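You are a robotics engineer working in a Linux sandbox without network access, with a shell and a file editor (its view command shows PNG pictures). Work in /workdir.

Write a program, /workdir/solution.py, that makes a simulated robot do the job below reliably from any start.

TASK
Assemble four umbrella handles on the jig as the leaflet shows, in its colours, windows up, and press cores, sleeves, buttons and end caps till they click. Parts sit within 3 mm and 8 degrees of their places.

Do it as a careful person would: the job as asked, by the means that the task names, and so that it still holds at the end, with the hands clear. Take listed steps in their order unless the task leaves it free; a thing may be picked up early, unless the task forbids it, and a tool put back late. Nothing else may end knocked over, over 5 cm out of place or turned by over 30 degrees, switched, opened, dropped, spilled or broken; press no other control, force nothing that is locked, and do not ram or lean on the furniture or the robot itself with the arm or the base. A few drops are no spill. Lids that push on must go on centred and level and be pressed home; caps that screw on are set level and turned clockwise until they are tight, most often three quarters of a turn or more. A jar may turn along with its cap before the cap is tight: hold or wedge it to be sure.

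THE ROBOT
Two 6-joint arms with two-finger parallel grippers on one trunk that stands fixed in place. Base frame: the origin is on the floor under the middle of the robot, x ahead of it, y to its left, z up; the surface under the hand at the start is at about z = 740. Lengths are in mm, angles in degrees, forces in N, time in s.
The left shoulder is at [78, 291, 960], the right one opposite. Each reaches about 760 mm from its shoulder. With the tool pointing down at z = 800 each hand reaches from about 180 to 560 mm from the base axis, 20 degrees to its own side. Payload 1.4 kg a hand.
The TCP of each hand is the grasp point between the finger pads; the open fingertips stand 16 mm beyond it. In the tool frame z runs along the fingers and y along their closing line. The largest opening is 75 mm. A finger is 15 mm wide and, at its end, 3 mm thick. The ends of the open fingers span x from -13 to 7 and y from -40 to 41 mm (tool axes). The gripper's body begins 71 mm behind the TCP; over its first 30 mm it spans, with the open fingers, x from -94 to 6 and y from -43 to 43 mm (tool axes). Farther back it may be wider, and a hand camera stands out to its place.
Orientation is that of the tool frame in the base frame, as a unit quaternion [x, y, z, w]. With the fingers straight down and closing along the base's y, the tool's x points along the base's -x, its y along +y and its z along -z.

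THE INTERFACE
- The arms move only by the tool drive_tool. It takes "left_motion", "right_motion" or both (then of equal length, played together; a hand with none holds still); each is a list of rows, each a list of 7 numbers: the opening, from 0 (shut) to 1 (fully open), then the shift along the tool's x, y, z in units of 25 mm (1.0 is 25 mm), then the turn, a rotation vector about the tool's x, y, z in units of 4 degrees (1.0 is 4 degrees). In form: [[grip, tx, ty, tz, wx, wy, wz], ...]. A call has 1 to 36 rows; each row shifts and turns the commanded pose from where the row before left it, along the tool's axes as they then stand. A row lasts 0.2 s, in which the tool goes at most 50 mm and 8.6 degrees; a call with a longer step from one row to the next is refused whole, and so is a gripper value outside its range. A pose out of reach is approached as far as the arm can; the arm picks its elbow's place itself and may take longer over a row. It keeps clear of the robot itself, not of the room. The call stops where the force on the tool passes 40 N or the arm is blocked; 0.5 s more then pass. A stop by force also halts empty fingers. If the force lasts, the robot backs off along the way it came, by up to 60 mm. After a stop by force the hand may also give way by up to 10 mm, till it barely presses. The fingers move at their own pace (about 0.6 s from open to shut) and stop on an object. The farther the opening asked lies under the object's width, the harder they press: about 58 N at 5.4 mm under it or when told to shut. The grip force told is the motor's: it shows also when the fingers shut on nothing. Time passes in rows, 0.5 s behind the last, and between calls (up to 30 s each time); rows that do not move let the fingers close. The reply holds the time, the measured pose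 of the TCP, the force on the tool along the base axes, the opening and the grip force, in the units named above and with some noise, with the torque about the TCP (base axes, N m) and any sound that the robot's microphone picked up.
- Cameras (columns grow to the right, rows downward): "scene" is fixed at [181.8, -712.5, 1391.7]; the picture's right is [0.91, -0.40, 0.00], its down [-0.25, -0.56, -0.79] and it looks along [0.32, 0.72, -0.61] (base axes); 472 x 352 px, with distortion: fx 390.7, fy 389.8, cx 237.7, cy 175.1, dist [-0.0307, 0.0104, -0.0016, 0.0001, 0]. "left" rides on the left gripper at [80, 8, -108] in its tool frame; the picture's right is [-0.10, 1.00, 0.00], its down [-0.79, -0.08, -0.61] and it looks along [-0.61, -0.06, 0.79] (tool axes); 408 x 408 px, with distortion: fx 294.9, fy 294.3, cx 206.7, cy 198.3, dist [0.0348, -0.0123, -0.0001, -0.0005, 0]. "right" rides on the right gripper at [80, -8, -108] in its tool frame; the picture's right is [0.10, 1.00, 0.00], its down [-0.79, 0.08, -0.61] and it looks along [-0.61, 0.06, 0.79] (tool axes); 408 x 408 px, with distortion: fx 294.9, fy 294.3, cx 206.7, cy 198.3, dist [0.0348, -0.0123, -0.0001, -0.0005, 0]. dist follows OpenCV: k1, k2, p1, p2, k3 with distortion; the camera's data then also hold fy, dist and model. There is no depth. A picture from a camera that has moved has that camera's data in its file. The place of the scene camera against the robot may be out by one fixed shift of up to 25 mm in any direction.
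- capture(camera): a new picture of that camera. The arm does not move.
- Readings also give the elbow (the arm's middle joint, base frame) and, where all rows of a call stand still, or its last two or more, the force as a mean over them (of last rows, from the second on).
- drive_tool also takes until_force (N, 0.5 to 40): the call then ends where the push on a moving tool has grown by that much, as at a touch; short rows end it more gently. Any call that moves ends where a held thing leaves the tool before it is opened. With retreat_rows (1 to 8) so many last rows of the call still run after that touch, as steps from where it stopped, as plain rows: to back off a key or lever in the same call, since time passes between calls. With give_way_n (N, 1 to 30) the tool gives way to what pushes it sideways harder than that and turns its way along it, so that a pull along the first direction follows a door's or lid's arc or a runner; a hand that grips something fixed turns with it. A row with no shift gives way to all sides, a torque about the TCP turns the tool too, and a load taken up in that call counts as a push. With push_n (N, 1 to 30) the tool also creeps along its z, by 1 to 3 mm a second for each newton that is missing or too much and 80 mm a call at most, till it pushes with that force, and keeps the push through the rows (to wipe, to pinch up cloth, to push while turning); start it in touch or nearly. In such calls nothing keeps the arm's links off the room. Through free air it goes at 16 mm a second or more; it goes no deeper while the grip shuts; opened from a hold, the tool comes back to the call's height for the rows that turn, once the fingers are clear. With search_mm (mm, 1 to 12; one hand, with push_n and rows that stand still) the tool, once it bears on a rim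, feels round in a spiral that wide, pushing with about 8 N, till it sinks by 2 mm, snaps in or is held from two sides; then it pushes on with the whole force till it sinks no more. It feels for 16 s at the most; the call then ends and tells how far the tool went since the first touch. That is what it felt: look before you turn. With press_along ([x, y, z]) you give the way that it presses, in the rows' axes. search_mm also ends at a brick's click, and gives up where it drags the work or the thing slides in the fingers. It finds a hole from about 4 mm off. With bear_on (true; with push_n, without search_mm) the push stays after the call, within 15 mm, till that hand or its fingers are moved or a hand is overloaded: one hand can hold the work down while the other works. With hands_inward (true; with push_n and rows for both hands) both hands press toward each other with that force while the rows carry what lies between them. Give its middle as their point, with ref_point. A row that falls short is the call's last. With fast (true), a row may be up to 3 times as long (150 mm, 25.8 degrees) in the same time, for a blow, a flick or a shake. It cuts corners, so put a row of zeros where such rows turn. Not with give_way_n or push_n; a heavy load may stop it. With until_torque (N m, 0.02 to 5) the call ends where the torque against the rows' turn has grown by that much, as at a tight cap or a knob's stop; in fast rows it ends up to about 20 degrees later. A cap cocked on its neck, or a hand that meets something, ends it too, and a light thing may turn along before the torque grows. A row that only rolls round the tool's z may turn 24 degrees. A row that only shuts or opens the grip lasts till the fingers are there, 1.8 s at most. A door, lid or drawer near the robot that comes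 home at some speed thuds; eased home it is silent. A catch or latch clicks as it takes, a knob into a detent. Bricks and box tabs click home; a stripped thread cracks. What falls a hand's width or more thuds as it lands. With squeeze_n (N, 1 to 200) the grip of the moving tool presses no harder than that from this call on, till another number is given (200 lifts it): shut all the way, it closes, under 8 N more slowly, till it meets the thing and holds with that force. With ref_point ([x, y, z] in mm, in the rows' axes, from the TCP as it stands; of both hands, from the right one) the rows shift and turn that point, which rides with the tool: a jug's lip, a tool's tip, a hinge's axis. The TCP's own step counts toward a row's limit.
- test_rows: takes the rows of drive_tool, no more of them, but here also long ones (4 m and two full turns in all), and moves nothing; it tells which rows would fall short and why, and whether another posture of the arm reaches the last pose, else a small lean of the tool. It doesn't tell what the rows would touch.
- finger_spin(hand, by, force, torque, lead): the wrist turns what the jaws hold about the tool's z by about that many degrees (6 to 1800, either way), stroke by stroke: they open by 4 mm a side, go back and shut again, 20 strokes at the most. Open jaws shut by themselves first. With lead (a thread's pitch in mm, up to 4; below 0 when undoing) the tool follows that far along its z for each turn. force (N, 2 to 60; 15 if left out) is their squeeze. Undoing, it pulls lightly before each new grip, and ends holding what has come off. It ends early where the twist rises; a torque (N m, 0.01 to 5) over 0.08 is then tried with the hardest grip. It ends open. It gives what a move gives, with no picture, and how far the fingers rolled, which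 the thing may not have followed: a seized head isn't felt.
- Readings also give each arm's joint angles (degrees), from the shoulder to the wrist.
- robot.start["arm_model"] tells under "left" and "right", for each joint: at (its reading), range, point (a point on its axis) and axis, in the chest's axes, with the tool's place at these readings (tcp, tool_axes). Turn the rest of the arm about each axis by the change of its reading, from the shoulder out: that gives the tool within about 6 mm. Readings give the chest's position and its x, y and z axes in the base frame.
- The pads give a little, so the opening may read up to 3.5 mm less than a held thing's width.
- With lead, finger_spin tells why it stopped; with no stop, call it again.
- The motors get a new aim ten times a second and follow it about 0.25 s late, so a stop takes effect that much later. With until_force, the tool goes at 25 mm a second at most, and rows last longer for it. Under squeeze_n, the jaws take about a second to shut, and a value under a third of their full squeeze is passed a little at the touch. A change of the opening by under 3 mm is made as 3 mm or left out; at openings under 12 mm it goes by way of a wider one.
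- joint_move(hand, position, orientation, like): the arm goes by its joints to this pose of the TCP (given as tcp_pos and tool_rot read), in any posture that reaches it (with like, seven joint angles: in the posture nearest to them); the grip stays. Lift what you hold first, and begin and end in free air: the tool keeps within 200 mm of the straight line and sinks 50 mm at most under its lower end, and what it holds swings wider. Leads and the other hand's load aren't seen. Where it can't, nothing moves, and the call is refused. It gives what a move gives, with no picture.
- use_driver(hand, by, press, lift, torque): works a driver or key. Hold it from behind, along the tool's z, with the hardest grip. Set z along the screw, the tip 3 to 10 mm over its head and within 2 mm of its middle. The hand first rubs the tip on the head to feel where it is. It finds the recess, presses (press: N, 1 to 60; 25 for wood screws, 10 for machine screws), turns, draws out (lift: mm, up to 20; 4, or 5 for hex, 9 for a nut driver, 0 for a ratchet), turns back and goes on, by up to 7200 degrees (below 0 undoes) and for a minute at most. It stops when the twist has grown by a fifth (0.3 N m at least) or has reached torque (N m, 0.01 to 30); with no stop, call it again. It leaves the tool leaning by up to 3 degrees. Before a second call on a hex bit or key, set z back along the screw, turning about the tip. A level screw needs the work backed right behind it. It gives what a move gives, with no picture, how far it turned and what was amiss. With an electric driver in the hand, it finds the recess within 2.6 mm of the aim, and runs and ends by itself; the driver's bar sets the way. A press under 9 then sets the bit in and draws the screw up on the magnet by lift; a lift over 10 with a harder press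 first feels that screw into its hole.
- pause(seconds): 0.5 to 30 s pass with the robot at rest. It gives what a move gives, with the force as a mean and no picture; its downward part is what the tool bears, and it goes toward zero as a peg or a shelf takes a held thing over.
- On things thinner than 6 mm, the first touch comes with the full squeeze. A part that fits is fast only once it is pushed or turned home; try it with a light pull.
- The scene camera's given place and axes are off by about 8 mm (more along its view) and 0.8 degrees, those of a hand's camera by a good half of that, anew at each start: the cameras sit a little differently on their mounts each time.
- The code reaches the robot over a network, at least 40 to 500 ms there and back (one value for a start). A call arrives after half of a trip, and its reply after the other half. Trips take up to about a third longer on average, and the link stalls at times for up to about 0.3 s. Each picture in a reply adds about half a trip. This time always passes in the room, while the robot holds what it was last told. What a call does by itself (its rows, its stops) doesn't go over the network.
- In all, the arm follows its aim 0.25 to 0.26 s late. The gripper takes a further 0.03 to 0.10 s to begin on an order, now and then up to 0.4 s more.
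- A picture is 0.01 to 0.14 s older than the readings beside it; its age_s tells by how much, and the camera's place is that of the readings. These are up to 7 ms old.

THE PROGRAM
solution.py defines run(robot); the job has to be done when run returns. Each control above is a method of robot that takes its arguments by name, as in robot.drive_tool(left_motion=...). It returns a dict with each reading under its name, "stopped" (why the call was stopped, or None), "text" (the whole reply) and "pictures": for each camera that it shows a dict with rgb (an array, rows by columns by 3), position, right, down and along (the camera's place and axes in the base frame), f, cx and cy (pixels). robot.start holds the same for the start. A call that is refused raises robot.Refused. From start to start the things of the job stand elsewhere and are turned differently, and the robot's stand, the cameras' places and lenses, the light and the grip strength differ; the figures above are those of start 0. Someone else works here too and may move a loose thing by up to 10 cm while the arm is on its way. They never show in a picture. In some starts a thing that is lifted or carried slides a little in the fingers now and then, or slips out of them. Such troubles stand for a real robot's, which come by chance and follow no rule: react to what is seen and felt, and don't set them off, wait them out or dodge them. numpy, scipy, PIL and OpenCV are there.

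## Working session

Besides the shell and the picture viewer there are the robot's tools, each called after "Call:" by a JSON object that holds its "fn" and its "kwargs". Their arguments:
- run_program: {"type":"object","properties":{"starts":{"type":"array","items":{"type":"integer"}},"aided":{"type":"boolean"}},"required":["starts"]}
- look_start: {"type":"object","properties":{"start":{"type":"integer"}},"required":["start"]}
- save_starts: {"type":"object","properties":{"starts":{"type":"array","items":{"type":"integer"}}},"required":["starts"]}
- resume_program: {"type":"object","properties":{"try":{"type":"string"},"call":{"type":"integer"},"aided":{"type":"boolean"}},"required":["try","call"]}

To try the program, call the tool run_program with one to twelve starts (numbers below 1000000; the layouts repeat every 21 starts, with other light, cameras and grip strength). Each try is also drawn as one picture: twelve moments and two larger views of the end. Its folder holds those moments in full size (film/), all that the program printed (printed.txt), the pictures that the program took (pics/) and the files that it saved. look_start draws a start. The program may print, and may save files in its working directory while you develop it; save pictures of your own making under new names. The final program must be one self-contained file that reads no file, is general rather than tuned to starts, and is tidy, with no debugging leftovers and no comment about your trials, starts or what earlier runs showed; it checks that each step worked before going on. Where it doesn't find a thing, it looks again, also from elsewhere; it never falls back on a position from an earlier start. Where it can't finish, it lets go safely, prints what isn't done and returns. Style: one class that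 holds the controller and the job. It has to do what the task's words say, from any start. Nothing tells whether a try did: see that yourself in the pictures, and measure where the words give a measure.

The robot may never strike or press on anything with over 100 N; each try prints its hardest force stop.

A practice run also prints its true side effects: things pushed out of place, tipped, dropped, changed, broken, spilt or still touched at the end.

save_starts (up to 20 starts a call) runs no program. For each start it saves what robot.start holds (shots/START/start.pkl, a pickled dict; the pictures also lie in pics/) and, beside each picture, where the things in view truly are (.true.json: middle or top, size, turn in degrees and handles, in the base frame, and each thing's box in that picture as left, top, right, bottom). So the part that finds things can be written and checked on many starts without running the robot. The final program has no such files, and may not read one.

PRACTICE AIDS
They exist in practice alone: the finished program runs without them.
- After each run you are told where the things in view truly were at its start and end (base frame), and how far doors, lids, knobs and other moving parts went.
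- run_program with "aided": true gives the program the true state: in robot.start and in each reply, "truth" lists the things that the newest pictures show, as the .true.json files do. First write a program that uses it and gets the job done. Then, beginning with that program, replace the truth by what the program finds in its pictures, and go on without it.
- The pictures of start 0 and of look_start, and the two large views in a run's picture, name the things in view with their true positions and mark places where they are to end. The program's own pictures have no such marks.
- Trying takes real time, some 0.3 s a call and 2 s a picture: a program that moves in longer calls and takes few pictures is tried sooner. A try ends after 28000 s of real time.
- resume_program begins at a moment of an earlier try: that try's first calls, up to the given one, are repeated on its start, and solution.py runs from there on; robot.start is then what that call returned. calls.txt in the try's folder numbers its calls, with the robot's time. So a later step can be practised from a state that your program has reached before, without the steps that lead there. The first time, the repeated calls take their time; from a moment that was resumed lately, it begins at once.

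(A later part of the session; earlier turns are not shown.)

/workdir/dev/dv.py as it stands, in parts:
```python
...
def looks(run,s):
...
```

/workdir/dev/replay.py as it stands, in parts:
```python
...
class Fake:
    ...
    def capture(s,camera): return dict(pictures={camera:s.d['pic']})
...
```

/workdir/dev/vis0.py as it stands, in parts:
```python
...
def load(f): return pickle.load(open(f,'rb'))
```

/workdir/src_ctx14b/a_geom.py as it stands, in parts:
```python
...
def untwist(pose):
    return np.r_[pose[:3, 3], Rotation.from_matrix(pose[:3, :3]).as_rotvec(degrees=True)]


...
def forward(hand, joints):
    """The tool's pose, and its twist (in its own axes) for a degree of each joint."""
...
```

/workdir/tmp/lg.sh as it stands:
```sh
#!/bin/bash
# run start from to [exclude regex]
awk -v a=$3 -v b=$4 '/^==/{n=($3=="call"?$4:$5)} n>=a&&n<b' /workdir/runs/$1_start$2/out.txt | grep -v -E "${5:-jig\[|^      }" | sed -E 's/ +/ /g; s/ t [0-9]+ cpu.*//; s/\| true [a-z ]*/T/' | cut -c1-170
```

```bash
cd /workdir && sed -n 1,110p src/d_job.py; grep -n "def rows" -A75 src/d_job.py
```

```text
# ---------------------------------------------------------------------------------- the robot

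HANDS = ('left', 'right')
ROW_UNIT, ROW_GRAIN = np.repeat([[25, 4], [.1, .01]], 3, axis=1)    # of a row's shift in mm and its turn in degrees
FEELING = .1                                                # the pace of a move that may end in a touch
MOST_FORCE = 42.                                            # N
MOST_LAG = 27.5                                             # if a joint trails by more, the arm counts as blocked

# The soft joints, from the shoulder to the wrist.
STIFFNESS = np.array([80., 80, 80, 10, 10, 10])             # N m per radian
FRICTION = np.array([.38, .62, .2, .65, .67, .56])          # degrees by which a joint trails its command
LEVER_FRICTION = np.array([0, .0011, .0009, .0022, 0, 0])   # more for each mm that the tool stands out from it
BEND_FRICTION = np.array([0, .008, .0045, 0, 0, 0])         # and for each degree that it is bent
EASE = np.array([.13, .22, .18, .29, .29, .27])             # so much less lag is left after a small step
KICK = np.array([.1, .4, .3, .5, .5, .5])                   # the brief extra lead that frees a joint
SCATTER = np.array([.08, .16, .2, .15, .1, .1])             # by how much a small step misses
SLACK = np.array([.14, .07, .1, .15, .15, .15])             # the play that no calibration foretells
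SLACK_TRAVEL = np.array([.8, 8, 8, 8, 4, 4])                # the travel that renews it
FLEX = np.array([.3, .1, .07, .08, .15, .13])               # the share of a small lag that the motors don't read
SMALL_LAGS = np.array([[-.46, -1.54, -1.32, -.94, -.66, -.6], [.46, 1.43, .72, .72, .77, .66]])
LAG_AT_EASE = {'left': (-.03, -.1, -.22, 0, .01, .08), 'right': (0, -.4, .02, -.02, .1, .11)}

# The errors that are estimated: for each arm those of its joints' zeros, their play, its base and its tool;
# then that of the jig's place.
OFFSET, PLAY, BASE, TOOL = (slice(6 * i, 6 * i + 6) for i in range(4))
JIG = slice(48, 54)
USUAL_ERRORS = np.r_[0, .3, .3, 0, 0, 0, np.zeros(6), 2.8, 0, -.7, 0, -.53, 0, 0, 0, -2, 0, -.1, 0]

# The workplace.
SAFE_HEIGHT = 826.                                          # over the jig, the holders and the parts
TABLE_SIDE = 603.                                           # how far to the left of the jig the room's wall stands
TRUNK_EDGE = np.array([161., 834])                          # x and z of the upper front edge of the robot's stand
SEARCH_MIDDLE = shift(500, 70, PEG_HEIGHT)                  # round which the jig is looked for
PLATE = plain([block(-74, 0, -160, 160, -42, -33.8)])       # the jig's plate, in the jig's frame
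CELLS = np.array([[(x, y, TABLE + 5) for y in range(-560, 740, 3)] for x in range(170, 725, 3)])

# Poses of the tool: at rest and for pictures of the whole table (as `around` takes them), and for close looks.
PARKED = 260, 25, 950
SWEEP = ((260, -35, 930, -12, -45), (230, -28, 930, -12, 0), (230, 15, 930, -12, 0), (230, 45, 930, -12, 0),
         (370, 33, 940, 0, 0), (470, 26, 950, 18, 0), (470, 4, 950, 18, 0), (370, 8, 940, 0, 0), (370, -22, 940, 0, 0),
         (470, -18, 950, 18, 0), (435, -20, 885, 0, 90), (330, 0, 930, 0, 0), (300, 25, 930, 0, -45))
OUTLOOKS = [turn('z', yaw) @ turn('y', -pitch) @ DOWN @ turn('z', roll)
            for yaw in range(-90, 91, 15) for pitch in range(-25, 46, 10) for roll in range(-90, 91, 45)]
ASIDES = np.array(list(product(np.arange(-4, 4.1, .25), repeat=2)))     # where a part may go in, from its seat


def base_of(hand):
    return shift(60, 300 if hand == 'left' else -300, 920)


def around(hand, radius, bearing, height, pitch=0., roll=0.):
    """A tool pose by its distance from the arm's base, its bearing toward the arm's own side and its lean outward."""
    pose = shift(60, -300, height) @ turn('z', -bearing) @ shift(radius) @ turn('y', -pitch) @ DOWN @ turn('z', -roll)
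    return pose * MIRROR[hand]


def flex(lag):
    """How far the links trail the motors' readings when those trail their commands by so much."""
    return (FLEX - .04) * np.clip(lag, *SMALL_LAGS) + .04 * lag


def sag(joints):
    """How far the weight of the arm bends its shoulder and wrist beyond what the motors read."""
    return np.sin(np.radians(np.cumsum(joints * (0, 1, 1, 1, 0, 0), -1))) * (0, .48, 0, .75, 0, 0)


class Assembler:
    """The controller of both arms, and the job."""

    def __init__(self, robot):
        self.robot = robot
        self.troubles = RuntimeError, ValueError, LookupError, cv2.error, robot.Refused
        self.chance = np.random.default_rng(0)          # varies views and places from one go to the next
        self.clicks = self.sweeps = 0                   # how many were heard, and made
        self.errors, self.doubt = self.first_guess()
        self.sightings = []                             # of the jig, till the arms are calibrated
        self.kinds = part_kinds()
        self.work = jig_shape()                         # the jig with what is on it
        self.things, self.fixtures = [], []             # the parts; the holders and what else stands about
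        self.bare = self.top = self.wood = None         # the table's free cells, its outline, the holders' cells
        self.blanks, self.failures = [], []             # finds and grasps that came to nothing
        self.arms = {hand: Record(span=slice(24 * index, 24 * index + 24), opening=75., drag=np.zeros((2, 6)),
                                  table=np.float32([5.14, .08, .21]), held=None, grip=None, adrift=True, owed=np.eye(4))
                     for index, hand in enumerate(HANDS)}
        self.read(robot.start)
        for hand, arm in self.arms.items():
            arm.command = arm.anchor = arm.joints
            arm.mount = inv(forward(hand, arm.joints)[0]) @ self.camera_reading(robot.start['pictures'][hand])
            arm.camera, arm.home = arm.mount, self.tool(hand)

    # ------------------------------------------------------------------------------ where the hands truly are

    @staticmethod
    def first_guess():
        """The errors before any picture, and their covariance; an arm's turn its tool more than they shift it."""
        sizes = np.r_[.45, .25, .55, 2.8, 1.5, 2.4, SLACK, 1, 1, 1.8, .18, .25, .01, .4, .25, 1.5, .12, .12, .3]
        doubts = []
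        for hand in HANDS:
            pose, jacobian = forward(hand, np.array([0., 35, 86, 59, 90, 0]))
            mix = np.eye(24)
            mix[12:15, OFFSET] = -pose[:3, :3] @ jacobian[:3]
            doubts.append(mix @ np.diag(sizes ** 2) @ mix.T)
        return np.r_[USUAL_ERRORS, USUAL_ERRORS, np.zeros(6)], block_diag(*doubts, spread([50, 80, .5], [.05, .05, 8]))

    def tool(self, hand, sensitivity=False):
        """The tool's true pose, as far as it is known; also its twist for each of the arm's errors, if asked."""
        arm = self.arms[hand]
        errors = self.errors[arm.span]
        links = self.links(hand) + errors[OFFSET] + errors[PLAY] * self.kept(hand) + sag(arm.joints)
        pose, jacobian = forward(hand, links)
311:    def rows(self, hand, commands):
312-        """The rows of drive_tool that take an arm's command through (joint angles, pace) pairs.
313-
314-        The robot rounds each row, so the next one makes up for what is then still owed.
315-        """
316-        arm, rows = self.arms[hand], []
317-        for goal, pace in commands:
318-            for count in range(1, 200):
319-                poses = [forward(hand, q)[0] for q in np.linspace(arm.command, goal, count + 1)]
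320-                steps = np.array([untwist(inv(a) @ b) for a, b in zip(poses, poses[1:])])
321-                if norm((steps / ROW_UNIT).reshape(-1, 3), axis=1).max() < 1.95 * pace:
322-                    break
323-            for step in steps:
324-                wanted = arm.owed @ twist(step)
325-                rounded = np.round(untwist(wanted) / ROW_GRAIN) * ROW_GRAIN
326-                arm.owed = inv(twist(rounded)) @ wanted
327-                rows.append([arm.opening / 75, *(rounded / ROW_UNIT).tolist()])
328-            arm.command = np.array(goal)
329-        return rows
330-
331-    def drive(self, commands, rest=0):
332-        """Plays joint commands, given for each hand that moves; tells why it stopped, if it did."""
333-        rows = {hand: self.rows(hand, goals) for hand, goals in commands.items()}
334-        count = max(map(len, rows.values())) + rest
335-        for hand in rows:
336-            rows[hand] += [[self.arms[hand].opening / 75] + [0.] * 6] * (count - len(rows[hand]))
337-        for first in range(0, count, 36):
338-            motions = {hand + '_motion': rows[hand][first:first + 36] for hand in rows}
339-            reply = self.read(self.robot.drive_tool(**motions))
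340-            if reply['stopped'] or 'out of reach' in reply['text']:
341-                return self.note_stop(reply)
342-        return None
343-
344-    def note_stop(self, reply):
345-        """A stop leaves both arms commanded to about where they are; gives its reason."""
346-        for arm in self.arms.values():
347-            arm.command, arm.adrift = arm.joints.copy(), True
348-        return reply['stopped'] or 'out of reach'
349-
350-    def take_command(self, hand, joints):
351-        """Goes to joint angles in free air, which also makes them the known command."""
352-        arm, pose = self.arms[hand], forward(hand, joints)[0]
353-        position, quaternion = pose[:3, 3].tolist(), Rotation.from_matrix(pose[:3, :3]).as_quat().tolist()
354-        reply = self.read(self.robot.joint_move(hand=hand, position=position, orientation=quaternion))
355-        arm.command, arm.adrift = np.array(joints), False
356-        if reply['stopped']:
357-            self.note_stop(reply)
```

```bash
cd /workdir && cat tmp/v1.py | head -30; cat > tmp/b1.py <<'EOF'
from v1 import *
import glob,re
np.set_printoptions(precision=1,suppress=True,linewidth=200)
def loadall(f):
    out=[]
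    with open(f,'rb') as h:
        while True:
            try: out.append(pickle.load(h))
            except EOFError: return out
L=loadall('runs/048_start216/looks.pkl')
for l in L:
    if l['tag']=='look' and 895<l['n']<960:
        P=forward(l['h'],l['q'])[0]
        print(l['n'],l['h'],l['q'],P[:3,3],untwist(P@DOWN)[3:],'cam',(P@(80,0,-108,1))[:3],'body',(P@(-38,0,-53,1))[:3])
EOF
python tmp/b1.py; grep -h "meet the robot" runs/04[0-8]_*/out.txt runs/03[5-9]_*/out.txt| wc -l;  grep -c "meet the robot" runs/04[0-8]_*/out.txt runs/03[5-9]_*/out.txt | grep -v ":0"
```

```text
import sys;sys.path.insert(0,'/workdir/dev')
from dv import *
def view(f):
    d=load(f); v=prepare(d['pic'],d['table']); v.pose=d['pose']; v.blockers=finger_shape(d['gap']).planes@d['camera']; return d,v
if __name__=='__main__':
    out,s,cols,size=sys.argv[1],float(sys.argv[2]),int(sys.argv[3]),int(sys.argv[4]); ims=[]
    for pat in sys.argv[5:]:
        for f in sorted(glob.glob(pat)):
            d,v=view(f); c=project(v.lens,apply(inv(d['camera']),(0,0,12)))
            ims.append(label(draw(v,[],s,crop=c,size=size),f.split('/')[1][4:]+' '+f.split('/')[-1][4:-4]))
    cv2.imwrite(out,grid(ims,cols))
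900 right [-11.8 -10.7 144.6  43.4  86.3 -86.5] [ 247.1 -372.9  850.2] [ 0.3 -4.9 74.8] cam [ 219.8 -455.7  952.5] body [ 253.8 -339.1  905.6]
907 right [-21.6 -14.7 147.8  39.1  92.2  66.7] [ 247.8 -337.9  850. ] [  1.   -8.9 -88.4] cam [ 234.  -249.   949.8] body [ 242.6 -371.2  905.8]
914 right [-17.6 -10.3 144.1  41.8  95.5  70.8] [ 254.  -334.8  849.5] [ -3.2  -7.1 -88.5] cam [ 247.4 -243.   947.4] body [ 252.5 -366.4  906.4]
921 right [ -8.1 -15.  147.9  39.1  89.4 -68. ] [ 241.5 -365.3  851.4] [-4.6 -6.9 59.8] cam [ 186.9 -433.5  953.4] body [ 253.1 -331.9  906.2]
928 right [-17.2  -9.6 143.8  39.3  93.7  41.1] [ 244.7 -338.2  848.4] [ -2.3  -7.4 -58.4] cam [ 193.9 -260.2  945.4] body [ 259.7 -365.3  905.8]
930 right [-11.7 -10.8 144.7  42.6  85.9 -86.6] [ 249.9 -371.8  849.8] [ 0.1 -5.8 74.9] cam [ 221.5 -455.2  951.3] body [ 255.8 -338.3  905.5]
932 right [ -7.3   1.1 144.1  29.8  90.2 -37.1] [ 255.3 -352.5  814.8] [-2.1 -4.6 29.8] cam [ 176.8 -390.7  917. ] body [ 283.6 -332.7  870.2]
934 right [ -9.3   7.5 146.5  21.4  88.  -38.6] [ 254.8 -354.1  784.7] [-0.1 -5.1 29.3] cam [ 176.2 -395.4  885.6] body [ 283.3 -336.6  840.7]
936 right [ -9.7  14.1 145.9  16.7  87.2 -39.4] [ 258.3 -354.1  763.4] [ 1.2 -4.2 29.8] cam [ 182.1 -397.9  865.1] body [ 287.8 -337.3  819.1]
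943 right [-11.8 -10.  144.2  41.3  86.2 -71.9] [ 246.7 -370.4  849.2] [-0.2 -6.1 60.1] cam [ 197.5 -444.9  949.6] body [ 260.6 -340.1  905.2]
950 right [-12.7 -10.1 144.   39.1  88.2 -42.4] [ 238.5 -365.1  849.6] [-1.6 -7.  29.8] cam [ 156.3 -405.4  948. ] body [ 264.7 -346.5  906.4]
952 right [-17.6  -9.8 144.4  39.7  94.8  55.7] [ 248.9 -336.3  846.8] [ -2.9  -7.4 -73.4] cam [ 219.2 -248.3  944. ] body [ 255.9 -366.7  904.1]
954 right [-19.9  -1.9 146.3  27.7  94.7  41.2] [ 255.6 -354.7  815. ] [ -3.4  -8.9 -61.3] cam [ 207.3 -271.9  909.1] body [ 268.3 -381.2  873.2]
956 right [-20.2   4.3 150.   18.4  95.2  40.6] [ 250.2 -355.7  784.2] [ -4.   -8.5 -61. ] cam [ 202.7 -272.5  878.4] body [ 263.7 -381.7  842.4]
958 right [-20.3  10.  151.5  10.8  94.5  40.3] [ 252.2 -354.8  762.4] [ -3.3  -8.7 -60.8] cam [ 203.4 -272.6  856.9] body [ 265.3 -381.3  820.5]
12
runs/041_start114/out.txt:1
runs/041_start86/out.txt:1
runs/046_start85/out.txt:2
runs/048_start216/out.txt:6
runs/048_start220/out.txt:1
runs/048_start225/out.txt:1
```

```bash
cd /workdir && for r in 041_start114 041_start86 046_start85 048_start220 048_start225; do echo "--- $r"; grep -B2 -A2 "meet the robot" runs/$r/out.txt | cut -c1-220; done; echo; grep -B6 -A3 "REPLY" runs/048_start218/out.txt | cut -c1-220 | grep -i -B6 -A4 "force\|stopp" | head -50
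```

```text
--- 041_start114
== core 3  call 200 t 347 cpu 23 MB 303
   jig[204] False Q 0.00 [ 0. -0. -0. -0.  0. -0.]
   [205] REPLY right hand out of reach, approached as far as the arm can: row 14 (row 14: the arm would meet the robot's body; short by 4.0 mm and 7.0 degrees)
Trying again: the arm met something on its way
   in steer < move < travel < look_at < inspect < fit_part < persist call 205
--- 041_start86
  inspect[826+5] yellow button (274 -285 744) yaw -100 tilt 4 s0.91 -> (275 -287 744) yaw -98 tilt 3 s0.92 | true yellow button (275 -289 744) yaw 82.0 tilt 0
  pick[831] right cost 0.3 w 11.2 open 25.2 [ -1.9   0.   17.4   0.  -20.    0. ] tool [ 14. -19.  82.]
   [832] REPLY right hand out of reach, approached as far as the arm can: row 13 (row 13: the arm would meet the robot's body; short by 3.0 mm and 7.0 degrees)
Trying again: the arm met something on its way
   in steer < move < travel < pick < fit_part < persist call 832
--- 046_start85
   jig[1166] False Q 0.00 [ 0. -0.  0.  0. -0. -0.]
   locate[1166] cap True [-0.06  1.09 -0.29  0.85 -0.59 -0.95]  | true end cap (329 66 747) yaw 27.0 tilt 180
   [1167] REPLY right hand out of reach, approached as far as the arm can: row 3 (row 3: the arm would meet the robot's body; short by 5.0 mm and 0.0 degrees)
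Trying again: the arm met something on its way
   in steer < move < pick < shift_aside < fit_part < persist call 1167
--
   jig[1200] True Q 0.67 [-0.64  1.65 -0.36 -0.02  0.05  0.2 ]
   locate[1200] cap True [ 0.47 -0.51  0.48 -2.32  0.41  1.23]  | true end cap (329 66 747) yaw 27.0 tilt 180
   [1201] REPLY right hand out of reach, approached as far as the arm can: row 3 (row 3: the arm would meet the robot's body; short by 4.0 mm and 0.0 degrees)
Trying again: the arm met something on its way
   in steer < move < pick < shift_aside < fit_part < persist call 1201
--- 048_start220
   jig[493] False [ 0. -0. -0. -0.  0. -0.]
   locate[493] catch True [-0.76 -1.76 -0.55 -0.34  0.15 -0.69]  | true beige catch (274 -112 753) yaw -23.0 tilt 0
   [494] REPLY right hand out of reach, approached as far as the arm can: row 1 (row 1: the arm would meet the robot's body; short by 6.0 mm and 2.0 degrees)
Trying again: the arm met something on its way
   in step < settle < pick < fit_part < persist call 494
--- 048_start225
== catch 1  call 367 t 556 cpu 36 MB 309
   jig[370] False [ 0.  0. -0. -0. -0. -0.]
   [371] REPLY right hand out of reach, approached as far as the arm can: row 12 (row 12: the arm would meet the robot's body; short by 2.0 mm and 5.0 degrees)
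Trying again: the arm met something on its way
   in steer < move < travel < look_at < find_again < inspect < fit_part < persist call 371

   nudge (2.5, 1.5) 25.4 (0.2 -0.1) r[ 0.8  1.7 -0.1]
   slide 25.4 (0.2 -0.1) r[ 0.8  1.7 -0.1] -> 28.3 (0.1 1.6) r[0.1 0.2 0.3]
   slide 28.3 (0.1 1.6) r[0.1 0.2 0.3] -> 25.5 (-0.2 0.9) r[ 0.6  1.3 -0.3]
   nudge (3.0, 3.0) 11.5 (0.9 0.9) r[ 0.4 -1.2  0.6]
   slide 11.5 (0.9 0.9) r[ 0.4 -1.2  0.6] -> 6.9 (0.3 1.1) r[ 0.4  0.3 -0. ]
   slide 6.9 (0.3 1.1) r[ 0.4  0.3 -0. ] -> 3.7 (0.2 1.1) r[ 0.4  0.8 -0.1]
   [673] REPLY stopped in row 9 (left hand): the force on the tool passed its limit at 40 N (the readings are from after the stop); the commanded pose is now the measured one
  press[674] False of 25.1 [ 4.13  2.05 -0.77]
   settle 4.11 in 3 [ 2.02 -3.74 -1.49  0.7   0.23 -0.47]
   [686] REPLY heard: snap
  press[687] True of 40.4 [5.49 1.86 1.07]
```

```bash
cd /workdir && bash tmp/lg.sh 048 229 124 200 | cut -c1-200 | head -70
```

```text
== core 0 call 124
 inspect[124+5] black core (345 -109 766) yaw -0 tilt 2 s0.97 -> (345 -110 767) yaw 0 tilt 1 s0.92 T(346 -110 767) yaw -180.0 tilt 90
 pick[129] left cost 0.0 w 33.2 open 47.2 [ 2.9 0. 5. 0. -24. 0. ] tool [ 0. -23. 0.]
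 locate[132] core True [-2.44 -0.87 -0.06 -1.55 -0.95 -0.28] T(346 -110 767) yaw -180.0 tilt 90
 locate[134] core True [0.14 0.45 0.52 0.35 0.04 0.14] T(346 -110 767) yaw -180.0 tilt 90
 locate[136] core True [-0.63 0.25 0.87 -0.12 0.92 0.19] T(346 -110 767) yaw -180.0 tilt 90
 settle 0.79 in 2 
 grip[141] gap 33.3 Q 0.53 [ 0.63 0.17 -0.1 -0.05 0.47 0.1 ] 
 mount[141]
 grip[143] gap 33.3 Q 0.49 [ 0.38 0.15 0.14 -0.17 0.27 0.03] 
 grip[146] gap 33.3 Q 0.51 [ 0.68 0.14 -0.07 -0.06 0.6 0.04] 
 grip[148] gap 33.3 Q 0.52 [ 1.1 0.09 -0.59 0.09 -0.21 0.11] 
 settle 0.84 in 1 
 grip[150] gap 33.3 Q 0.54 [ 1.25 0.06 -0.75 0.29 -0.41 0.04] 
 settle 0.97 in 0 
 slide 12.0 (-0.2 -0.0) r[ 0.5 -0.7 0. ] -> 4.5 (0.1 0.1) r[ 0.5 -0.8 0.1]
 entered[151] [0. 0.25]
 slide 4.5 (0.1 0.1) r[ 0.5 -0.8 0.1] -> 0.9 (0.1 -0.1) r[ 0.2 0.7 -0. ]
 press[161] False of 20.2 [ 0.36 0.91 -0.28]
 settle 0.88 in 1 
 press[176] False of 28.2 [0.65 0.13 0.1 ]
 [177] REPLY stopped in row 4 (left hand): the held thing left the tool; the commanded pose is now the measured one
Trying again: the arm met something on its way
 in steer < move < enter < mount < fit_part < persist call 177
== core 0 call 180
 inspect[180+10] black core (470 237 786) yaw 0 tilt 1 s0.92 -> (449 237 757) yaw -1 tilt 168 s0.71 T(450 240 760) yaw 170.0 tilt 136
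 stage? black core (449 237 757) yaw -1 tilt 168 s0.71 direct None
Trying again: no hand can take the core
 in shift_aside < fit_part < persist call 190
== core 0 call 192
 inspect[192+7] black core (341 -171 767) yaw -0 tilt 2 s0.91 -> (345 -172 767) yaw 1 tilt 1 s0.89 T(346 -172 767) yaw 180.0 tilt 90
 pick[199] left cost 0.4 w 33.2 open 47.2 [ 2. 0. 3.6 0. -36. 0. ] tool [ -0. -35. 1.]
 locate[202] core True [-2.25 0.2 1.29 -0.03 -0.75 0.13] T(346 -172 767) yaw 180.0 tilt 90
 locate[204] core True [-0.39 0.22 1.35 -0.72 0.81 0.09] T(346 -172 767) yaw 180.0 tilt 90
 locate[206] core True [-0.01 0.62 -0.26 -1.27 0.03 0.11] T(346 -172 767) yaw 180.0 tilt 90
 settle 0.64 in 3 
 grip[212] gap 33.3 Q 0.65 [-0.65 0.23 -0.2 -0.26 -0.25 -0.69] 
 mount[212]
 grip[214] gap 33.3 Q 0.59 [-0.26 0.25 -0.32 -0.16 -0.13 -0.47] 
 grip[217] gap 33.3 Q 0.60 [-0.33 0.25 -0.26 -0.13 -0.07 -0.51] 
 grip[219] gap 33.3 Q 0.58 [-0.43 0.22 -0.21 -0.05 -0.07 -0.51] 
 settle 11.34 in 4 [ 1.04 1.12 -5.55 -0.28 -0.37 -0.05]
 grip[224] gap 33.3 Q 0.59 [-1.19 0.14 0.23 0.55 -0.36 -0.8 ] 
 settle 10.06 in 4 [ 1.38 -1.1 -4.88 -1.44 -0.08 -0.21]
 slide 12.4 (1.0 5.2) r[1.4 0.1 0.2] -> 5.2 (0.2 2.8) r[ 1.1 1.1 -0. ]
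 entered[229] [0. 0.25]
 slide 5.2 (0.2 2.8) r[ 1.1 1.1 -0. ] -> 3.8 (-0.2 2.5) r[0.7 1.1 0.1]
 nudge (2.5, 1.5) 3.6 (0.4 2.3) r[0.3 1.1 0.1]
 slide 3.6 (0.4 2.3) r[0.3 1.1 0.1] -> 3.6 (-0.1 2.2) r[0.4 1.2 0.1]
 nudge (2.5, 1.5) 3.6 (0.4 2.1) r[0.4 1.2 0. ]
 [238] REPLY heard: snap
 press[239] True of 21.6 [ 1.35 -1.47 -0.82]
 MOUNTED core 0 clicks 1
```

```bash
cd /workdir && bash tmp/lg.sh 048 229 242 414 'grip\[|locate|jig\[' | cut -c1-200 | head -70; python tmp/s2.py 048 229 146 150 182 219 224; cat tmp/s2.py | head -20
```

```text
== core 1 call 242
 inspect[242+5] black core (346 -233 767) yaw -0 tilt 1 s0.95 -> (345 -234 766) yaw 0 tilt 1 s0.93 T(347 -234 767) yaw -180.0 tilt 90
 stage? black core (345 -234 766) yaw 0 tilt 1 s0.93 direct right 12.4
 pick[247] right cost 0.0 w 33.2 open 47.2 [ 2.9 0. 5. 0. -24. 0. ] tool [ -0. -23. 0.]
 settle 0.56 in 1 
 settle 0.40 in 0 
 STAGED black core (306 144 758) yaw 45 tilt 1 s0.93 call 263
== core 1 call 263
 inspect[263+4] black core (306 144 758) yaw 45 tilt 1 s0.93 -> (307 147 757) yaw 45 tilt 1 s0.96 T(308 148 757) yaw 45.0 tilt 90
 pick[267] left cost 0.0 w 33.2 open 47.2 [ 2.9 0. 5. 0. -24. 0. ] tool [ 10. -22. 44.]
 settle 0.82 in 5 
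 mount[282]
 settle 1.36 in 4 
 settle 1.46 in 4 
 slide 9.9 (-0.5 0.7) r[-0.4 -0. -0. ] -> 10.1 (-0.9 -1.8) r[-0. 1. -0.4]
 nudge (2.2, 1.3) 9.7 (-1.1 -1.4) r[-0.1 1.1 -0.4]
 settle 1.13 in 4 
 slide 11.3 (0.5 0.5) r[-0.2 -0.4 0. ] -> 7.3 (0.4 0.1) r[ 0.2 0. -0.2]
 nudge (2.2, 1.3) 2.6 (0.8 0.2) r[ 0.2 -0.8 0.1]
 entered[308] [0. 0.25]
 slide 2.6 (0.8 0.2) r[ 0.2 -0.8 0.1] -> 0.8 (0.2 0.4) r[ 0.5 0.5 -0.2]
 [314] REPLY heard: snap
 press[315] True of 21.2 [ 1.42 -0.16 -0.34]
 MOUNTED core 1 clicks 2
== core 2 call 318
 inspect[318+5] black core (345 -296 766) yaw 0 tilt 1 s0.91 -> (346 -296 767) yaw 0 tilt 1 s0.93 T(347 -296 767) yaw -180.0 tilt 90
 pick[323] right cost 0.1 w 33.2 open 47.2 [ 2.4 0. 4.3 0. -30. 0. ] tool [ 0. -29. 0.]
 settle 1.04 in 6 
 mount[338]
 settle 0.57 in 3 
 settle 0.50 in 0 
 slide 10.6 (0.2 0.3) r[-0.5 -0.1 0.3] -> 10.0 (-0.0 0.2) r[-1.1 0.4 0.6]
 nudge (2.2, 1.3) 6.2 (-0.1 0.7) r[-0.8 0.1 0.4]
 entered[351] [0. 0.25]
 slide 6.2 (-0.1 0.7) r[-0.8 0.1 0.4] -> 2.7 (0.1 0.5) r[-0.6 0.5 0.3]
 slide 2.7 (0.1 0.5) r[-0.6 0.5 0.3] -> 2.7 (-0.0 0.5) r[-0.7 0.5 0.5]
 nudge (2.5, 1.5) 2.9 (-0.2 0.3) r[-0.7 0.6 0.4]
 [360] REPLY heard: snap
 press[361] True of 28.9 [ 1.93 -0.36 0.36]
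 MOUNTED core 2 clicks 3
== core 3 call 364
 inspect[364+9] black core (449 237 757) yaw -1 tilt 168 s0.71 -> (418 235 757) yaw -3 tilt 0 s0.75 T(417 233 757) yaw -5.0 tilt 90
 pick[373] left cost 0.0 w 33.2 open 47.2 [ 2.9 0. 5. 0. -24. 0. ] tool [ -1. -24. -3.]
 settle 0.61 in 3 
 mount[385]
 settle 1.03 in 4 
 settle 1.22 in 4 
 slide 10.7 (-0.3 0.6) r[-1.2 0.7 0. ] -> 4.3 (0.6 0.3) r[-1.3 0.9 0. ]
 entered[402] [0. 0.25]
 slide 4.3 (0.6 0.3) r[-1.3 0.9 0. ] -> 2.7 (-1.5 0.3) r[-0. 0.9 -0.3]
 nudge (2.5, 1.5) 1.9 (-0.4 -0.5) r[-0. 1. -0.1]
 [410] REPLY heard: snap
 press[411] True of 24.7 [2.27 1.09 0.26]
 MOUNTED core 3 clicks 4
from v1 import *
run,s=sys.argv[1],int(sys.argv[2]); L=looks(run,s); ims=[]
for a in sys.argv[3:]:
    n=min({d['n'] for d in L},key=lambda m:abs(m-int(a))); d=[d for d in L if d['n']==n][-1]
    ims.append(label(draw(lview(d),[],1),'%d %s'%(n,d['h'])))
cv2.imwrite('tmp/o.png',grid(ims,int(os.environ.get('COLS',3))))
```

View /workdir/tmp/o.png

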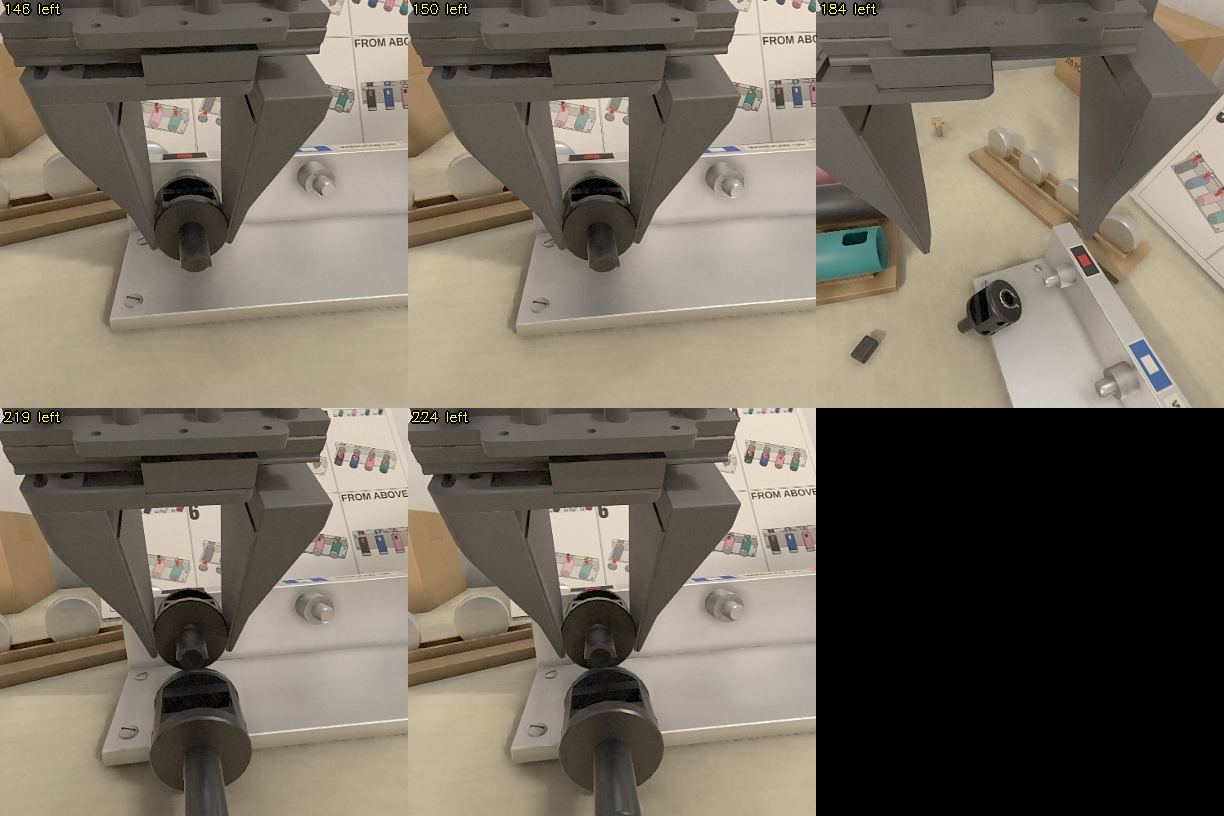

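```bash
cd /workdir && sed -n 148,181p runs/048_start229/calls.txt | tr '\n' ';'; grep -n "find_jig" runs/048_start229/out.txt; grep -n "seat=" src/c_models.py | head; cat dev/wrap.py; cat > solution.py <<'EOF'
def run(robot):
    print(robot.start['text'][:900])
    for c in ('left','scene'):
        r=robot.capture(camera=c)
        print([t for t in r['truth'] if 'core' in t['name'] and t['centre'][1]>150])
EOF
```

```text
148 322.9 s capture;149 324.5 s drive_tool;150 324.9 s capture;151 327.2 s drive_tool;152 328.8 s drive_tool;153 330.0 s drive_tool;154 331.6 s drive_tool;155 332.9 s drive_tool;156 334.3 s drive_tool;157 336.8 s drive_tool;158 339.3 s drive_tool;159 341.8 s drive_tool;160 344.3 s drive_tool;161 346.2 s drive_tool;162 347.5 s drive_tool;163 354.0 s drive_tool;164 355.2 s drive_tool;165 356.5 s drive_tool;166 357.8 s drive_tool;167 359.1 s drive_tool;168 360.4 s drive_tool;169 361.8 s drive_tool;170 363.1 s drive_tool;171 364.4 s drive_tool;172 366.9 s drive_tool;173 369.4 s drive_tool;174 371.9 s drive_tool;175 374.8 s drive_tool;176 376.6 s drive_tool;177 378.8 s drive_tool;178 379.9 s drive_tool;179 382.2 s drive_tool;180 383.5 s drive_tool;181 385.3 s drive_tool;1:   find_jig left True (523 123 782) yaw 3 tilt 0
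5:   find_jig right True (524 121 782) yaw 1 tilt 0
257:    return Record(name=name, shape=model, seat=np.array(seat), rests=rests, leaning=leaning, tilts=tilts,
274:               seat=(-41.8, 0, 0), nose=26.5, clear=20, entry=9, inside=5.8, aside=(0, .3)),
276:                seat=(-29.85, 0, 4.2), nose=13, clear=32, entry=21.3, inside=18.1, short=10.5,
281:               seat=(-55.6, 0, 0), nose=42, clear=62, entry=30.2, inside=27, aside=(0, .8), lift=2.2),
283:                seat=(-29.5, 0, 21), nose=4.2, clear=16, entry=4., inside=2.6, short=0.,
289:               seat=(-97.8, 0, 0), nose=6.5, clear=20, entry=6.5, inside=4.6, aside=(0, -.6),
import sys;sys.path.insert(0,'/workdir/dev')
from ex import *
def run(robot): go(robot)
```

Call:
{"fn": "resume_program", "kwargs": {"try": "048_start229", "call": 160, "aided": true}}

```text
start 229: the program ran to its end; ended at 346 s after 2 calls; force stops 0; side effects: hj core0 is still touched; picture: runs/049_start229/film.png
truly, at the start (base frame, mm): beige catch middle [443.0, -175.0, 751.0], turned 82.0 degrees; beige catch middle [487.0, 118.0, 761.0], turned 116.0 degrees; beige catch middle [629.0, -374.0, 753.0], turned 14.0 degrees; beige catch middle [397.0, 122.0, 753.0], turned 5.0 degrees; sprung core middle [346.0, -110.0, 767.0], turned -180.0 degrees; sprung core middle [346.0, -172.0, 767.0], turned -180.0 degrees; sprung core middle [347.0, -234.0, 767.0], turned -180.0 degrees; sprung core middle [347.0, -296.0, 767.0], turned -180.0 degrees; black grip sleeve middle [349.0, 391.0, 770.0], turned 172.0 degrees; blue grip sleeve middle [365.0, 514.0, 770.0], turned 172.0 degrees; pink grip sleeve middle [357.0, 452.0, 770.0], turned 172.0 degrees; teal grip sleeve middle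 [340.0, 329.0, 770.0], turned 172.0 degrees; red button middle [316.0, 18.0, 744.0], turned -128.0 degrees; white button middle [378.0, -378.0, 744.0], turned 36.0 degrees; black button middle [459.0, 29.0, 752.0], turned 143.0 degrees; yellow button middle [259.0, -56.0, 744.0], turned -48.0 degrees
truly, at the end (base frame, mm): beige catch middle [443.0, -175.0, 751.0], turned 82.0 degrees; beige catch middle [470.0, 527.0, 753.0], turned -180.0 degrees; beige catch middle [629.0, -374.0, 753.0], turned 14.0 degrees; beige catch middle [397.0, 122.0, 753.0], turned 5.0 degrees; sprung core middle [482.0, 240.0, 782.0], turned -83.0 degrees; sprung core middle [346.0, -172.0, 767.0], turned 180.0 degrees; sprung core middle [347.0, -234.0, 767.0], turned 180.0 degrees; sprung core middle [347.0, -296.0, 767.0], turned 180.0 degrees; black grip sleeve middle [349.0, 391.0, 770.0], turned 172.0 degrees; blue grip sleeve middle [365.0, 514.0, 770.0], turned 172.0 degrees; pink grip sleeve middle [357.0, 452.0, 770.0], turned 172.0 degrees; teal grip sleeve middle [340.0, 329.0, 770.0], turned 172.0 degrees; red button middle [316.0, 18.0, 744.0], turned -128.0 degrees; white button middle [378.0, -378.0, 744.0], turned 36.0 degrees; black button middle [358.0, 251.0, 744.0], turned -135.0 degrees; yellow button middle [259.0, -56.0, 744.0], turned -48.0 degrees
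time_s: 344.3
left_tcp_pos: [490.3, 242.9, 783.9]
left_tool_rot: [-0.035, 0.983, -0.017, 0.181]
left_force: [-19.3, -3.8, 4.7]
left_wrist_torque: [-0.1, 0.24, -0.07]
left_finger_gap: 33.3
left_grasp_force: 52.1
left_joint angles: [7.0, 37.8, 0.0, 100.9, 20.4, 91.3, 10.8]
left_elbow: [241.2, 278.0, 1169.1]
right_tcp_pos: [293.3, -409.5, 948.4]
right_tool_rot: [0.196, 0.981, 0.006, 0.004]
right_force: [-5.0, 2.6, -3.0]
right_wrist_torque: [0.05, -0.05, 0.09]
right_finger_gap: 74.9
right_grasp_force: 0.1
right_joint angles: [-25.2, 6.7, 0.0, 104.6, 68.4, 89.2, -2.6]
right_elbow: [106.0, -322.1, 1222.0]
left joints allow a turn about the tool's z of: [130.0, -110.0]
chest position: [-0.2, 0.0, 960.0]
chest axes: [[1.0, 0.0, 0.0004], [0.0, 1.0, 0.0001], [-0.0004, -0.0001, 1.0]]
[{'name': 'sprung core', 'centre': [482.0, 240.0, 782.0], 'size': [34.0, 34.0, 54.0], 'yaw': -83.0, 'tilt': 90, 'foot_top_z': [764.0, 799.0]}]
[{'name': 'sprung core', 'centre': [482.0, 240.0, 782.0], 'size': [34.0, 34.0, 54.0], 'yaw': -83.0, 'tilt': 90, 'foot_top_z': [764.0, 799.0]}]
```

Call:
{"fn": "resume_program", "kwargs": {"try": "048_start229", "call": 152, "aided": true}}

```text
start 229: the program ran to its end; ended at 330 s after 2 calls; force stops 0; side effects: hj core0 is still touched; picture: runs/050_start229/film.png
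truly, at the start (base frame, mm): beige catch middle [443.0, -175.0, 751.0], turned 82.0 degrees; beige catch middle [487.0, 118.0, 761.0], turned 116.0 degrees; beige catch middle [629.0, -374.0, 753.0], turned 14.0 degrees; beige catch middle [397.0, 122.0, 753.0], turned 5.0 degrees; sprung core middle [346.0, -110.0, 767.0], turned -180.0 degrees; sprung core middle [346.0, -172.0, 767.0], turned -180.0 degrees; sprung core middle [347.0, -234.0, 767.0], turned -180.0 degrees; sprung core middle [347.0, -296.0, 767.0], turned -180.0 degrees; black grip sleeve middle [349.0, 391.0, 770.0], turned 172.0 degrees; blue grip sleeve middle [365.0, 514.0, 770.0], turned 172.0 degrees; pink grip sleeve middle [357.0, 452.0, 770.0], turned 172.0 degrees; teal grip sleeve middle [340.0, 329.0, 770.0], turned 172.0 degrees; red button middle [316.0, 18.0, 744.0], turned -128.0 degrees; white button middle [378.0, -378.0, 744.0], turned 36.0 degrees; black button middle [459.0, 29.0, 752.0], turned 143.0 degrees; yellow button middle [259.0, -56.0, 744.0], turned -48.0 degrees
truly, at the end (base frame, mm): beige catch middle [443.0, -175.0, 751.0], turned 82.0 degrees; beige catch middle [470.0, 527.0, 753.0], turned -180.0 degrees; beige catch middle [629.0, -374.0, 753.0], turned 14.0 degrees; beige catch middle [397.0, 122.0, 753.0], turned 5.0 degrees; sprung core middle [482.0, 239.0, 782.0], turned -76.0 degrees; sprung core middle [346.0, -172.0, 767.0], turned 180.0 degrees; sprung core middle [347.0, -234.0, 767.0], turned 180.0 degrees; sprung core middle [347.0, -296.0, 767.0], turned 180.0 degrees; black grip sleeve middle [349.0, 391.0, 770.0], turned 172.0 degrees; blue grip sleeve middle [365.0, 514.0, 770.0], turned 172.0 degrees; pink grip sleeve middle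 [357.0, 452.0, 770.0], turned 172.0 degrees; teal grip sleeve middle [340.0, 329.0, 770.0], turned 172.0 degrees; red button middle [316.0, 18.0, 744.0], turned -128.0 degrees; white button middle [378.0, -378.0, 744.0], turned 36.0 degrees; black button middle [358.0, 251.0, 744.0], turned -135.0 degrees; yellow button middle [259.0, -56.0, 744.0], turned -48.0 degrees
time_s: 328.8
left_tcp_pos: [483.7, 241.4, 782.9]
left_tool_rot: [-0.035, 0.985, -0.019, 0.168]
left_force: [-8.7, 0.4, 1.7]
left_wrist_torque: [0.08, -0.08, 0.09]
left_finger_gap: 33.3
left_grasp_force: 52.1
left_joint angles: [7.1, 37.7, 0.0, 101.1, 21.6, 90.8, 11.0]
left_elbow: [240.2, 278.0, 1169.1]
right_tcp_pos: [293.3, -409.5, 948.4]
right_tool_rot: [0.196, 0.981, 0.006, 0.004]
right_force: [-5.0, 2.6, -3.0]
right_wrist_torque: [0.05, -0.05, 0.09]
right_finger_gap: 74.9
right_grasp_force: 0.1
right_joint angles: [-25.2, 6.7, 0.0, 104.6, 68.4, 89.2, -2.6]
right_elbow: [106.0, -322.1, 1222.0]
left joints allow a turn about the tool's z of: [130.0, -110.0]
chest position: [0.2, 0.1, 960.0]
chest axes: [[1.0, 0.0, 0.0], [0.0, 1.0, 0.0], [0.0, 0.0, 1.0]]
[{'name': 'sprung core', 'centre': [482.0, 239.0, 782.0], 'size': [34.0, 34.0, 54.0], 'yaw': -76.0, 'tilt': 90, 'foot_top_z': [764.0, 799.0]}]
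[{'name': 'sprung core', 'centre': [482.0, 239.0, 782.0], 'size': [34.0, 34.0, 54.0], 'yaw': -76.0, 'tilt': 90, 'foot_top_z': [764.0, 799.0]}]
```

```bash
cd /workdir && grep -n "def read" -A22 src/d_job.py; sed -n 255,294p src/c_models.py; grep -h "press\[.*False" runs/04[0-8]_*/out.txt runs/03[0-9]_*/out.txt | wc -l; grep -H "press\[.*False" runs/04[0-8]_*/out.txt runs/03[0-9]_*/out.txt | cut -c1-120
```

```text
148:    def read(self, reply):
149-        """Takes in the readings of a reply."""
150-        for hand, arm in self.arms.items():
151-            joints = np.delete(reply[hand + '_joint angles'], 2)
152-            pose, jacobian = forward(hand, joints)
153-            miss = apply(inv(pose), reply[hand + '_tcp_pos'])
154-            arm.joints = joints + jacobian[:3].T @ np.linalg.solve(jacobian[:3] @ jacobian[:3].T + 2 * np.eye(3), miss)
155-            arm.gap = reply[hand + '_finger_gap']
156-        return self.listen(reply)
157-
158-    # ------------------------------------------------------------------------------ looking
159-
160-    @staticmethod
161-    def camera_reading(picture):
162-        axes = np.c_[picture['right'], picture['down'], picture['along']]
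163-        return frame(Rotation.from_matrix(axes).as_matrix(), picture['position'])
164-
165-    def look(self, hand):
166-        """A new picture from a hand's camera, with what is needed to place it later."""
167-        arm = self.arms[hand]
168-        picture = self.listen(self.robot.capture(camera=hand))['pictures'][hand]
169-        self.note_joints(hand, inverse(hand, self.camera_reading(picture) @ inv(arm.mount))[0])
170-        view = prepare(picture, arm.table)
    rests, leaning, tilts = ([grounded(model, rotation) for rotation in turns]
                             for turns in ([np.eye(4), *rests], leaning, [np.eye(4), *tilts]))
    return Record(name=name, shape=model, seat=np.array(seat), rests=rests, leaning=leaning, tilts=tilts,
                  grasps=grasp_set([row[:3] for row in rows], symmetries),
                  fitting=grasp_set([row[:3] for row in rows if row[3]], symmetries),
                  patch=patch or model.solids, middle=patch[0].mean(0) if patch else np.zeros(3),
                  keyed=hasattr(model, 'mark'), upset=False, **facts)


def part_kinds():
    """The kinds of parts by their names, in the leaflet's order."""
    same, half = np.eye(4), turn('z', 180)
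    pushed = partial(part_kind, way=np.array([1., 0, 0]), round=True, short=0., lift=0., contrast=(1., 1.),
                     play=(1.2, 1.2), tolerance=(2, .5, .5, 2, 1.5, 1.5), symmetries=[same])
    lowered = partial(part_kind, way=np.array([0., 0, -1]), round=False, aside=(0, 0), lift=0.)
    catch_sides = [(same, 22.5), (shift(z=10) @ turn('z', 90), 17.2)]
    button_sides = [(same, 11.2), (turn('z', 90), 16.3), (turn('x', 90), 8.4)]
    kinds = [
        pushed('core', core_shape(), round_grasps([9], 33.2, 25, 42), colours=['black'] * 4, area=(700, 2200),
               seat=(-41.8, 0, 0), nose=26.5, clear=20, entry=9, inside=5.8, aside=(0, .3)),
        lowered('catch', catch_shape(), small_grasps(-1., catch_sides), colours=['beige'] * 4, area=(90, 750),
                seat=(-29.85, 0, 4.2), nose=13, clear=32, entry=21.3, inside=18.1, short=10.5,
                play=(.75, 2), tolerance=(.4, .9, 1.5, 3, 2, 1.5), contrast=(.7, 2.5),
                symmetries=[same, half], rests=[turn('y', 77), turn('x', 90)],
                tilts=[turn(axis, side * angle) for axis, angle in (('x', 15), ('y', 6)) for side in (-1, 1)]),
        pushed('sleeve', sleeve_shape(), round_grasps([-4], 39.3, 14, 42), colours=SLEEVES, area=(1300, 4300),
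               seat=(-55.6, 0, 0), nose=42, clear=62, entry=30.2, inside=27, aside=(0, .8), lift=2.2),
        lowered('button', button_shape(), small_grasps(.3, button_sides), colours=BUTTONS, area=(55, 400),
                seat=(-29.5, 0, 21), nose=4.2, clear=16, entry=4., inside=2.6, short=0.,
                play=(1, 1), tolerance=(.5, .5, 1.2, 3, 3, 1.5), contrast=(.6, 3),
                symmetries=[same, half, turn('x', 180), turn('y', 180)], rests=[turn('x', 90), turn('y', 90)],
                leaning=[turn('x', 40), turn('y', 25), turn('y', 50)],
                tilts=[turn(axis, side * 22) for axis in 'xy' for side in (-1, 1)]),
        pushed('cap', cap_shape(), round_grasps([-.5, -4.5, 4.5], 40, 30, 54), colours=['white'] * 4, area=(130, 800),
               seat=(-97.8, 0, 0), nose=6.5, clear=20, entry=6.5, inside=4.6, aside=(0, -.6),
               symmetries=[turn('x', roll) for roll in (-20, -10, 10, 20, *range(-180, 180, 30))],
               patch=[np.vstack([arc(x, 20, start=-52, end=52, count=7)[:, :3] for x in (-4, 6)])])]
    return {kind.name: kind for kind in kinds}


35
runs/041_start102/out.txt:  press[935] False at [42. -0.  0.] of 42.0 [-1.2  -0.09 -1.55]
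runs/041_start105/out.txt:  press[754] False at [ 38.3  -12.19 -12.19] of 42.0 [-0.8  -3.44 -0.53]
runs/041_start105/out.txt:  press[776] False at [ 38.3  -12.19 -12.19] of 42.0 [-0.27 -4.47 -0.61]
runs/041_start114/out.txt:  press[616] False at [24.41 10.99  0.  ] of 20.7 [ 4.17  1.22 -0.81]
runs/041_start114/out.txt:  press[957] False at [ 38.3  -14.93  -8.62] of 42.0 [-0.95 -2.03 -0.5 ]
runs/041_start114/out.txt:  press[979] False at [ 38.3  -14.93  -8.62] of 42.0 [-1.11 -3.32 -0.12]
runs/041_start130/out.txt:  press[744] False at [ 38.3  -12.19 -12.19] of 42.0 [-0.25 -2.4  -0.88]
runs/041_start130/out.txt:  press[766] False at [ 38.3  -14.93  -8.62] of 42.0 [-0.37 -3.55 -1.01]
runs/041_start86/out.txt:  press[122] False at [23.24  5.23 -9.06] of 20.4 [0.25 2.65 0.38]
runs/041_start86/out.txt:  press[577] False at [32.39  9.72  0.  ] of 24.8 [1.08 1.76 0.05]
runs/041_start94/out.txt:  press[196] False at [25.12  7.99 -7.99] of 21.0 [0.44 0.46 0.23]
runs/041_start94/out.txt:  press[592] False at [23.61 10.26  2.75] of 20.5 [0.52 1.03 0.03]
runs/041_start95/out.txt:  press[964] False at [38.3  14.93  8.62] of 42.0 [ 0.3   1.09 -0.9 ]
runs/041_start95/out.txt:  press[985] False at [38.3  14.93  8.62] of 42.0 [ 0.79  0.53 -0.3 ]
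runs/041_start98/out.txt:  press[735] False at [ 38.3  -12.19 -12.19] of 42.0 [-1.28 -2.36  0.21]
runs/041_start98/out.txt:  press[757] False at [ 38.3  -12.19 -12.19] of 42.0 [-0.95 -3.87  0.01]
runs/048_start211/out.txt:  press[707] False of 24.0 [ 3.1   0.41 -1.26]
runs/048_start213/out.txt:  press[701] False of 22.1 [ 0.52 -0.59  0.14]
runs/048_start216/out.txt:  press[525] False of 22.2 [ 0.91  0.49 -0.71]
runs/048_start218/out.txt:  press[674] False of 25.1 [ 4.13  2.05 -0.77]
runs/048_start228/out.txt:  press[949] False of 42.0 [ 4.07 -3.36 -4.74]
runs/048_start228/out.txt:  press[968] False of 42.0 [-0.88 -0.9  -1.75]
runs/048_start228/out.txt:  press[1390] False of 42.0 [ 1.72  3.14 -0.08]
runs/048_start228/out.txt:  press[1412] False of 42.0 [1.11 0.6  0.68]
runs/048_start229/out.txt:  press[161] False of 20.2 [ 0.36  0.91 -0.28]
runs/048_start229/out.txt:  press[176] False of 28.2 [0.65 0.13 0.1 ]
runs/032_start109/out.txt:  press[793] False at [ 38.3    4.46 -16.65] of 42.0 [-0.35 -3.62 -1.07]
runs/032_start109/out.txt:  press[816] False at [ 38.3    4.46 -16.65] of 42.0 [ 0.68 -2.9  -0.99]
runs/032_start82/out.txt:  press[153] False at [23.1  5.2 -9. ] of 20.4 [ 0.05 -0.68 -0.34]
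runs/032_start84/out.txt:  press[730] False at [ 38.3  -12.19 -12.19] of 42.0 [-0.92 -4.09 -0.42]
runs/032_start84/out.txt:  press[751] False at [ 38.3  -12.19 -12.19] of 42.0 [-1.16 -4.83 -0.52]
runs/032_start93/out.txt:  press[819] False at [ 38.3  -14.93  -8.62] of 42.0 [-0.82 -1.68 -0.12]
runs/032_start93/out.txt:  press[842] False at [ 38.3  -14.93  -8.62] of 42.0 [-0.6  -2.85 -0.24]
runs/032_start93/out.txt:  press[957] False at [ 38.3  -14.93  -8.62] of 42.0 [-1.68 -3.79  0.36]
runs/032_start93/out.txt:  press[979] False at [ 38.3  -12.19 -12.19] of 42.0 [-1.02 -3.19 -0.29]
```

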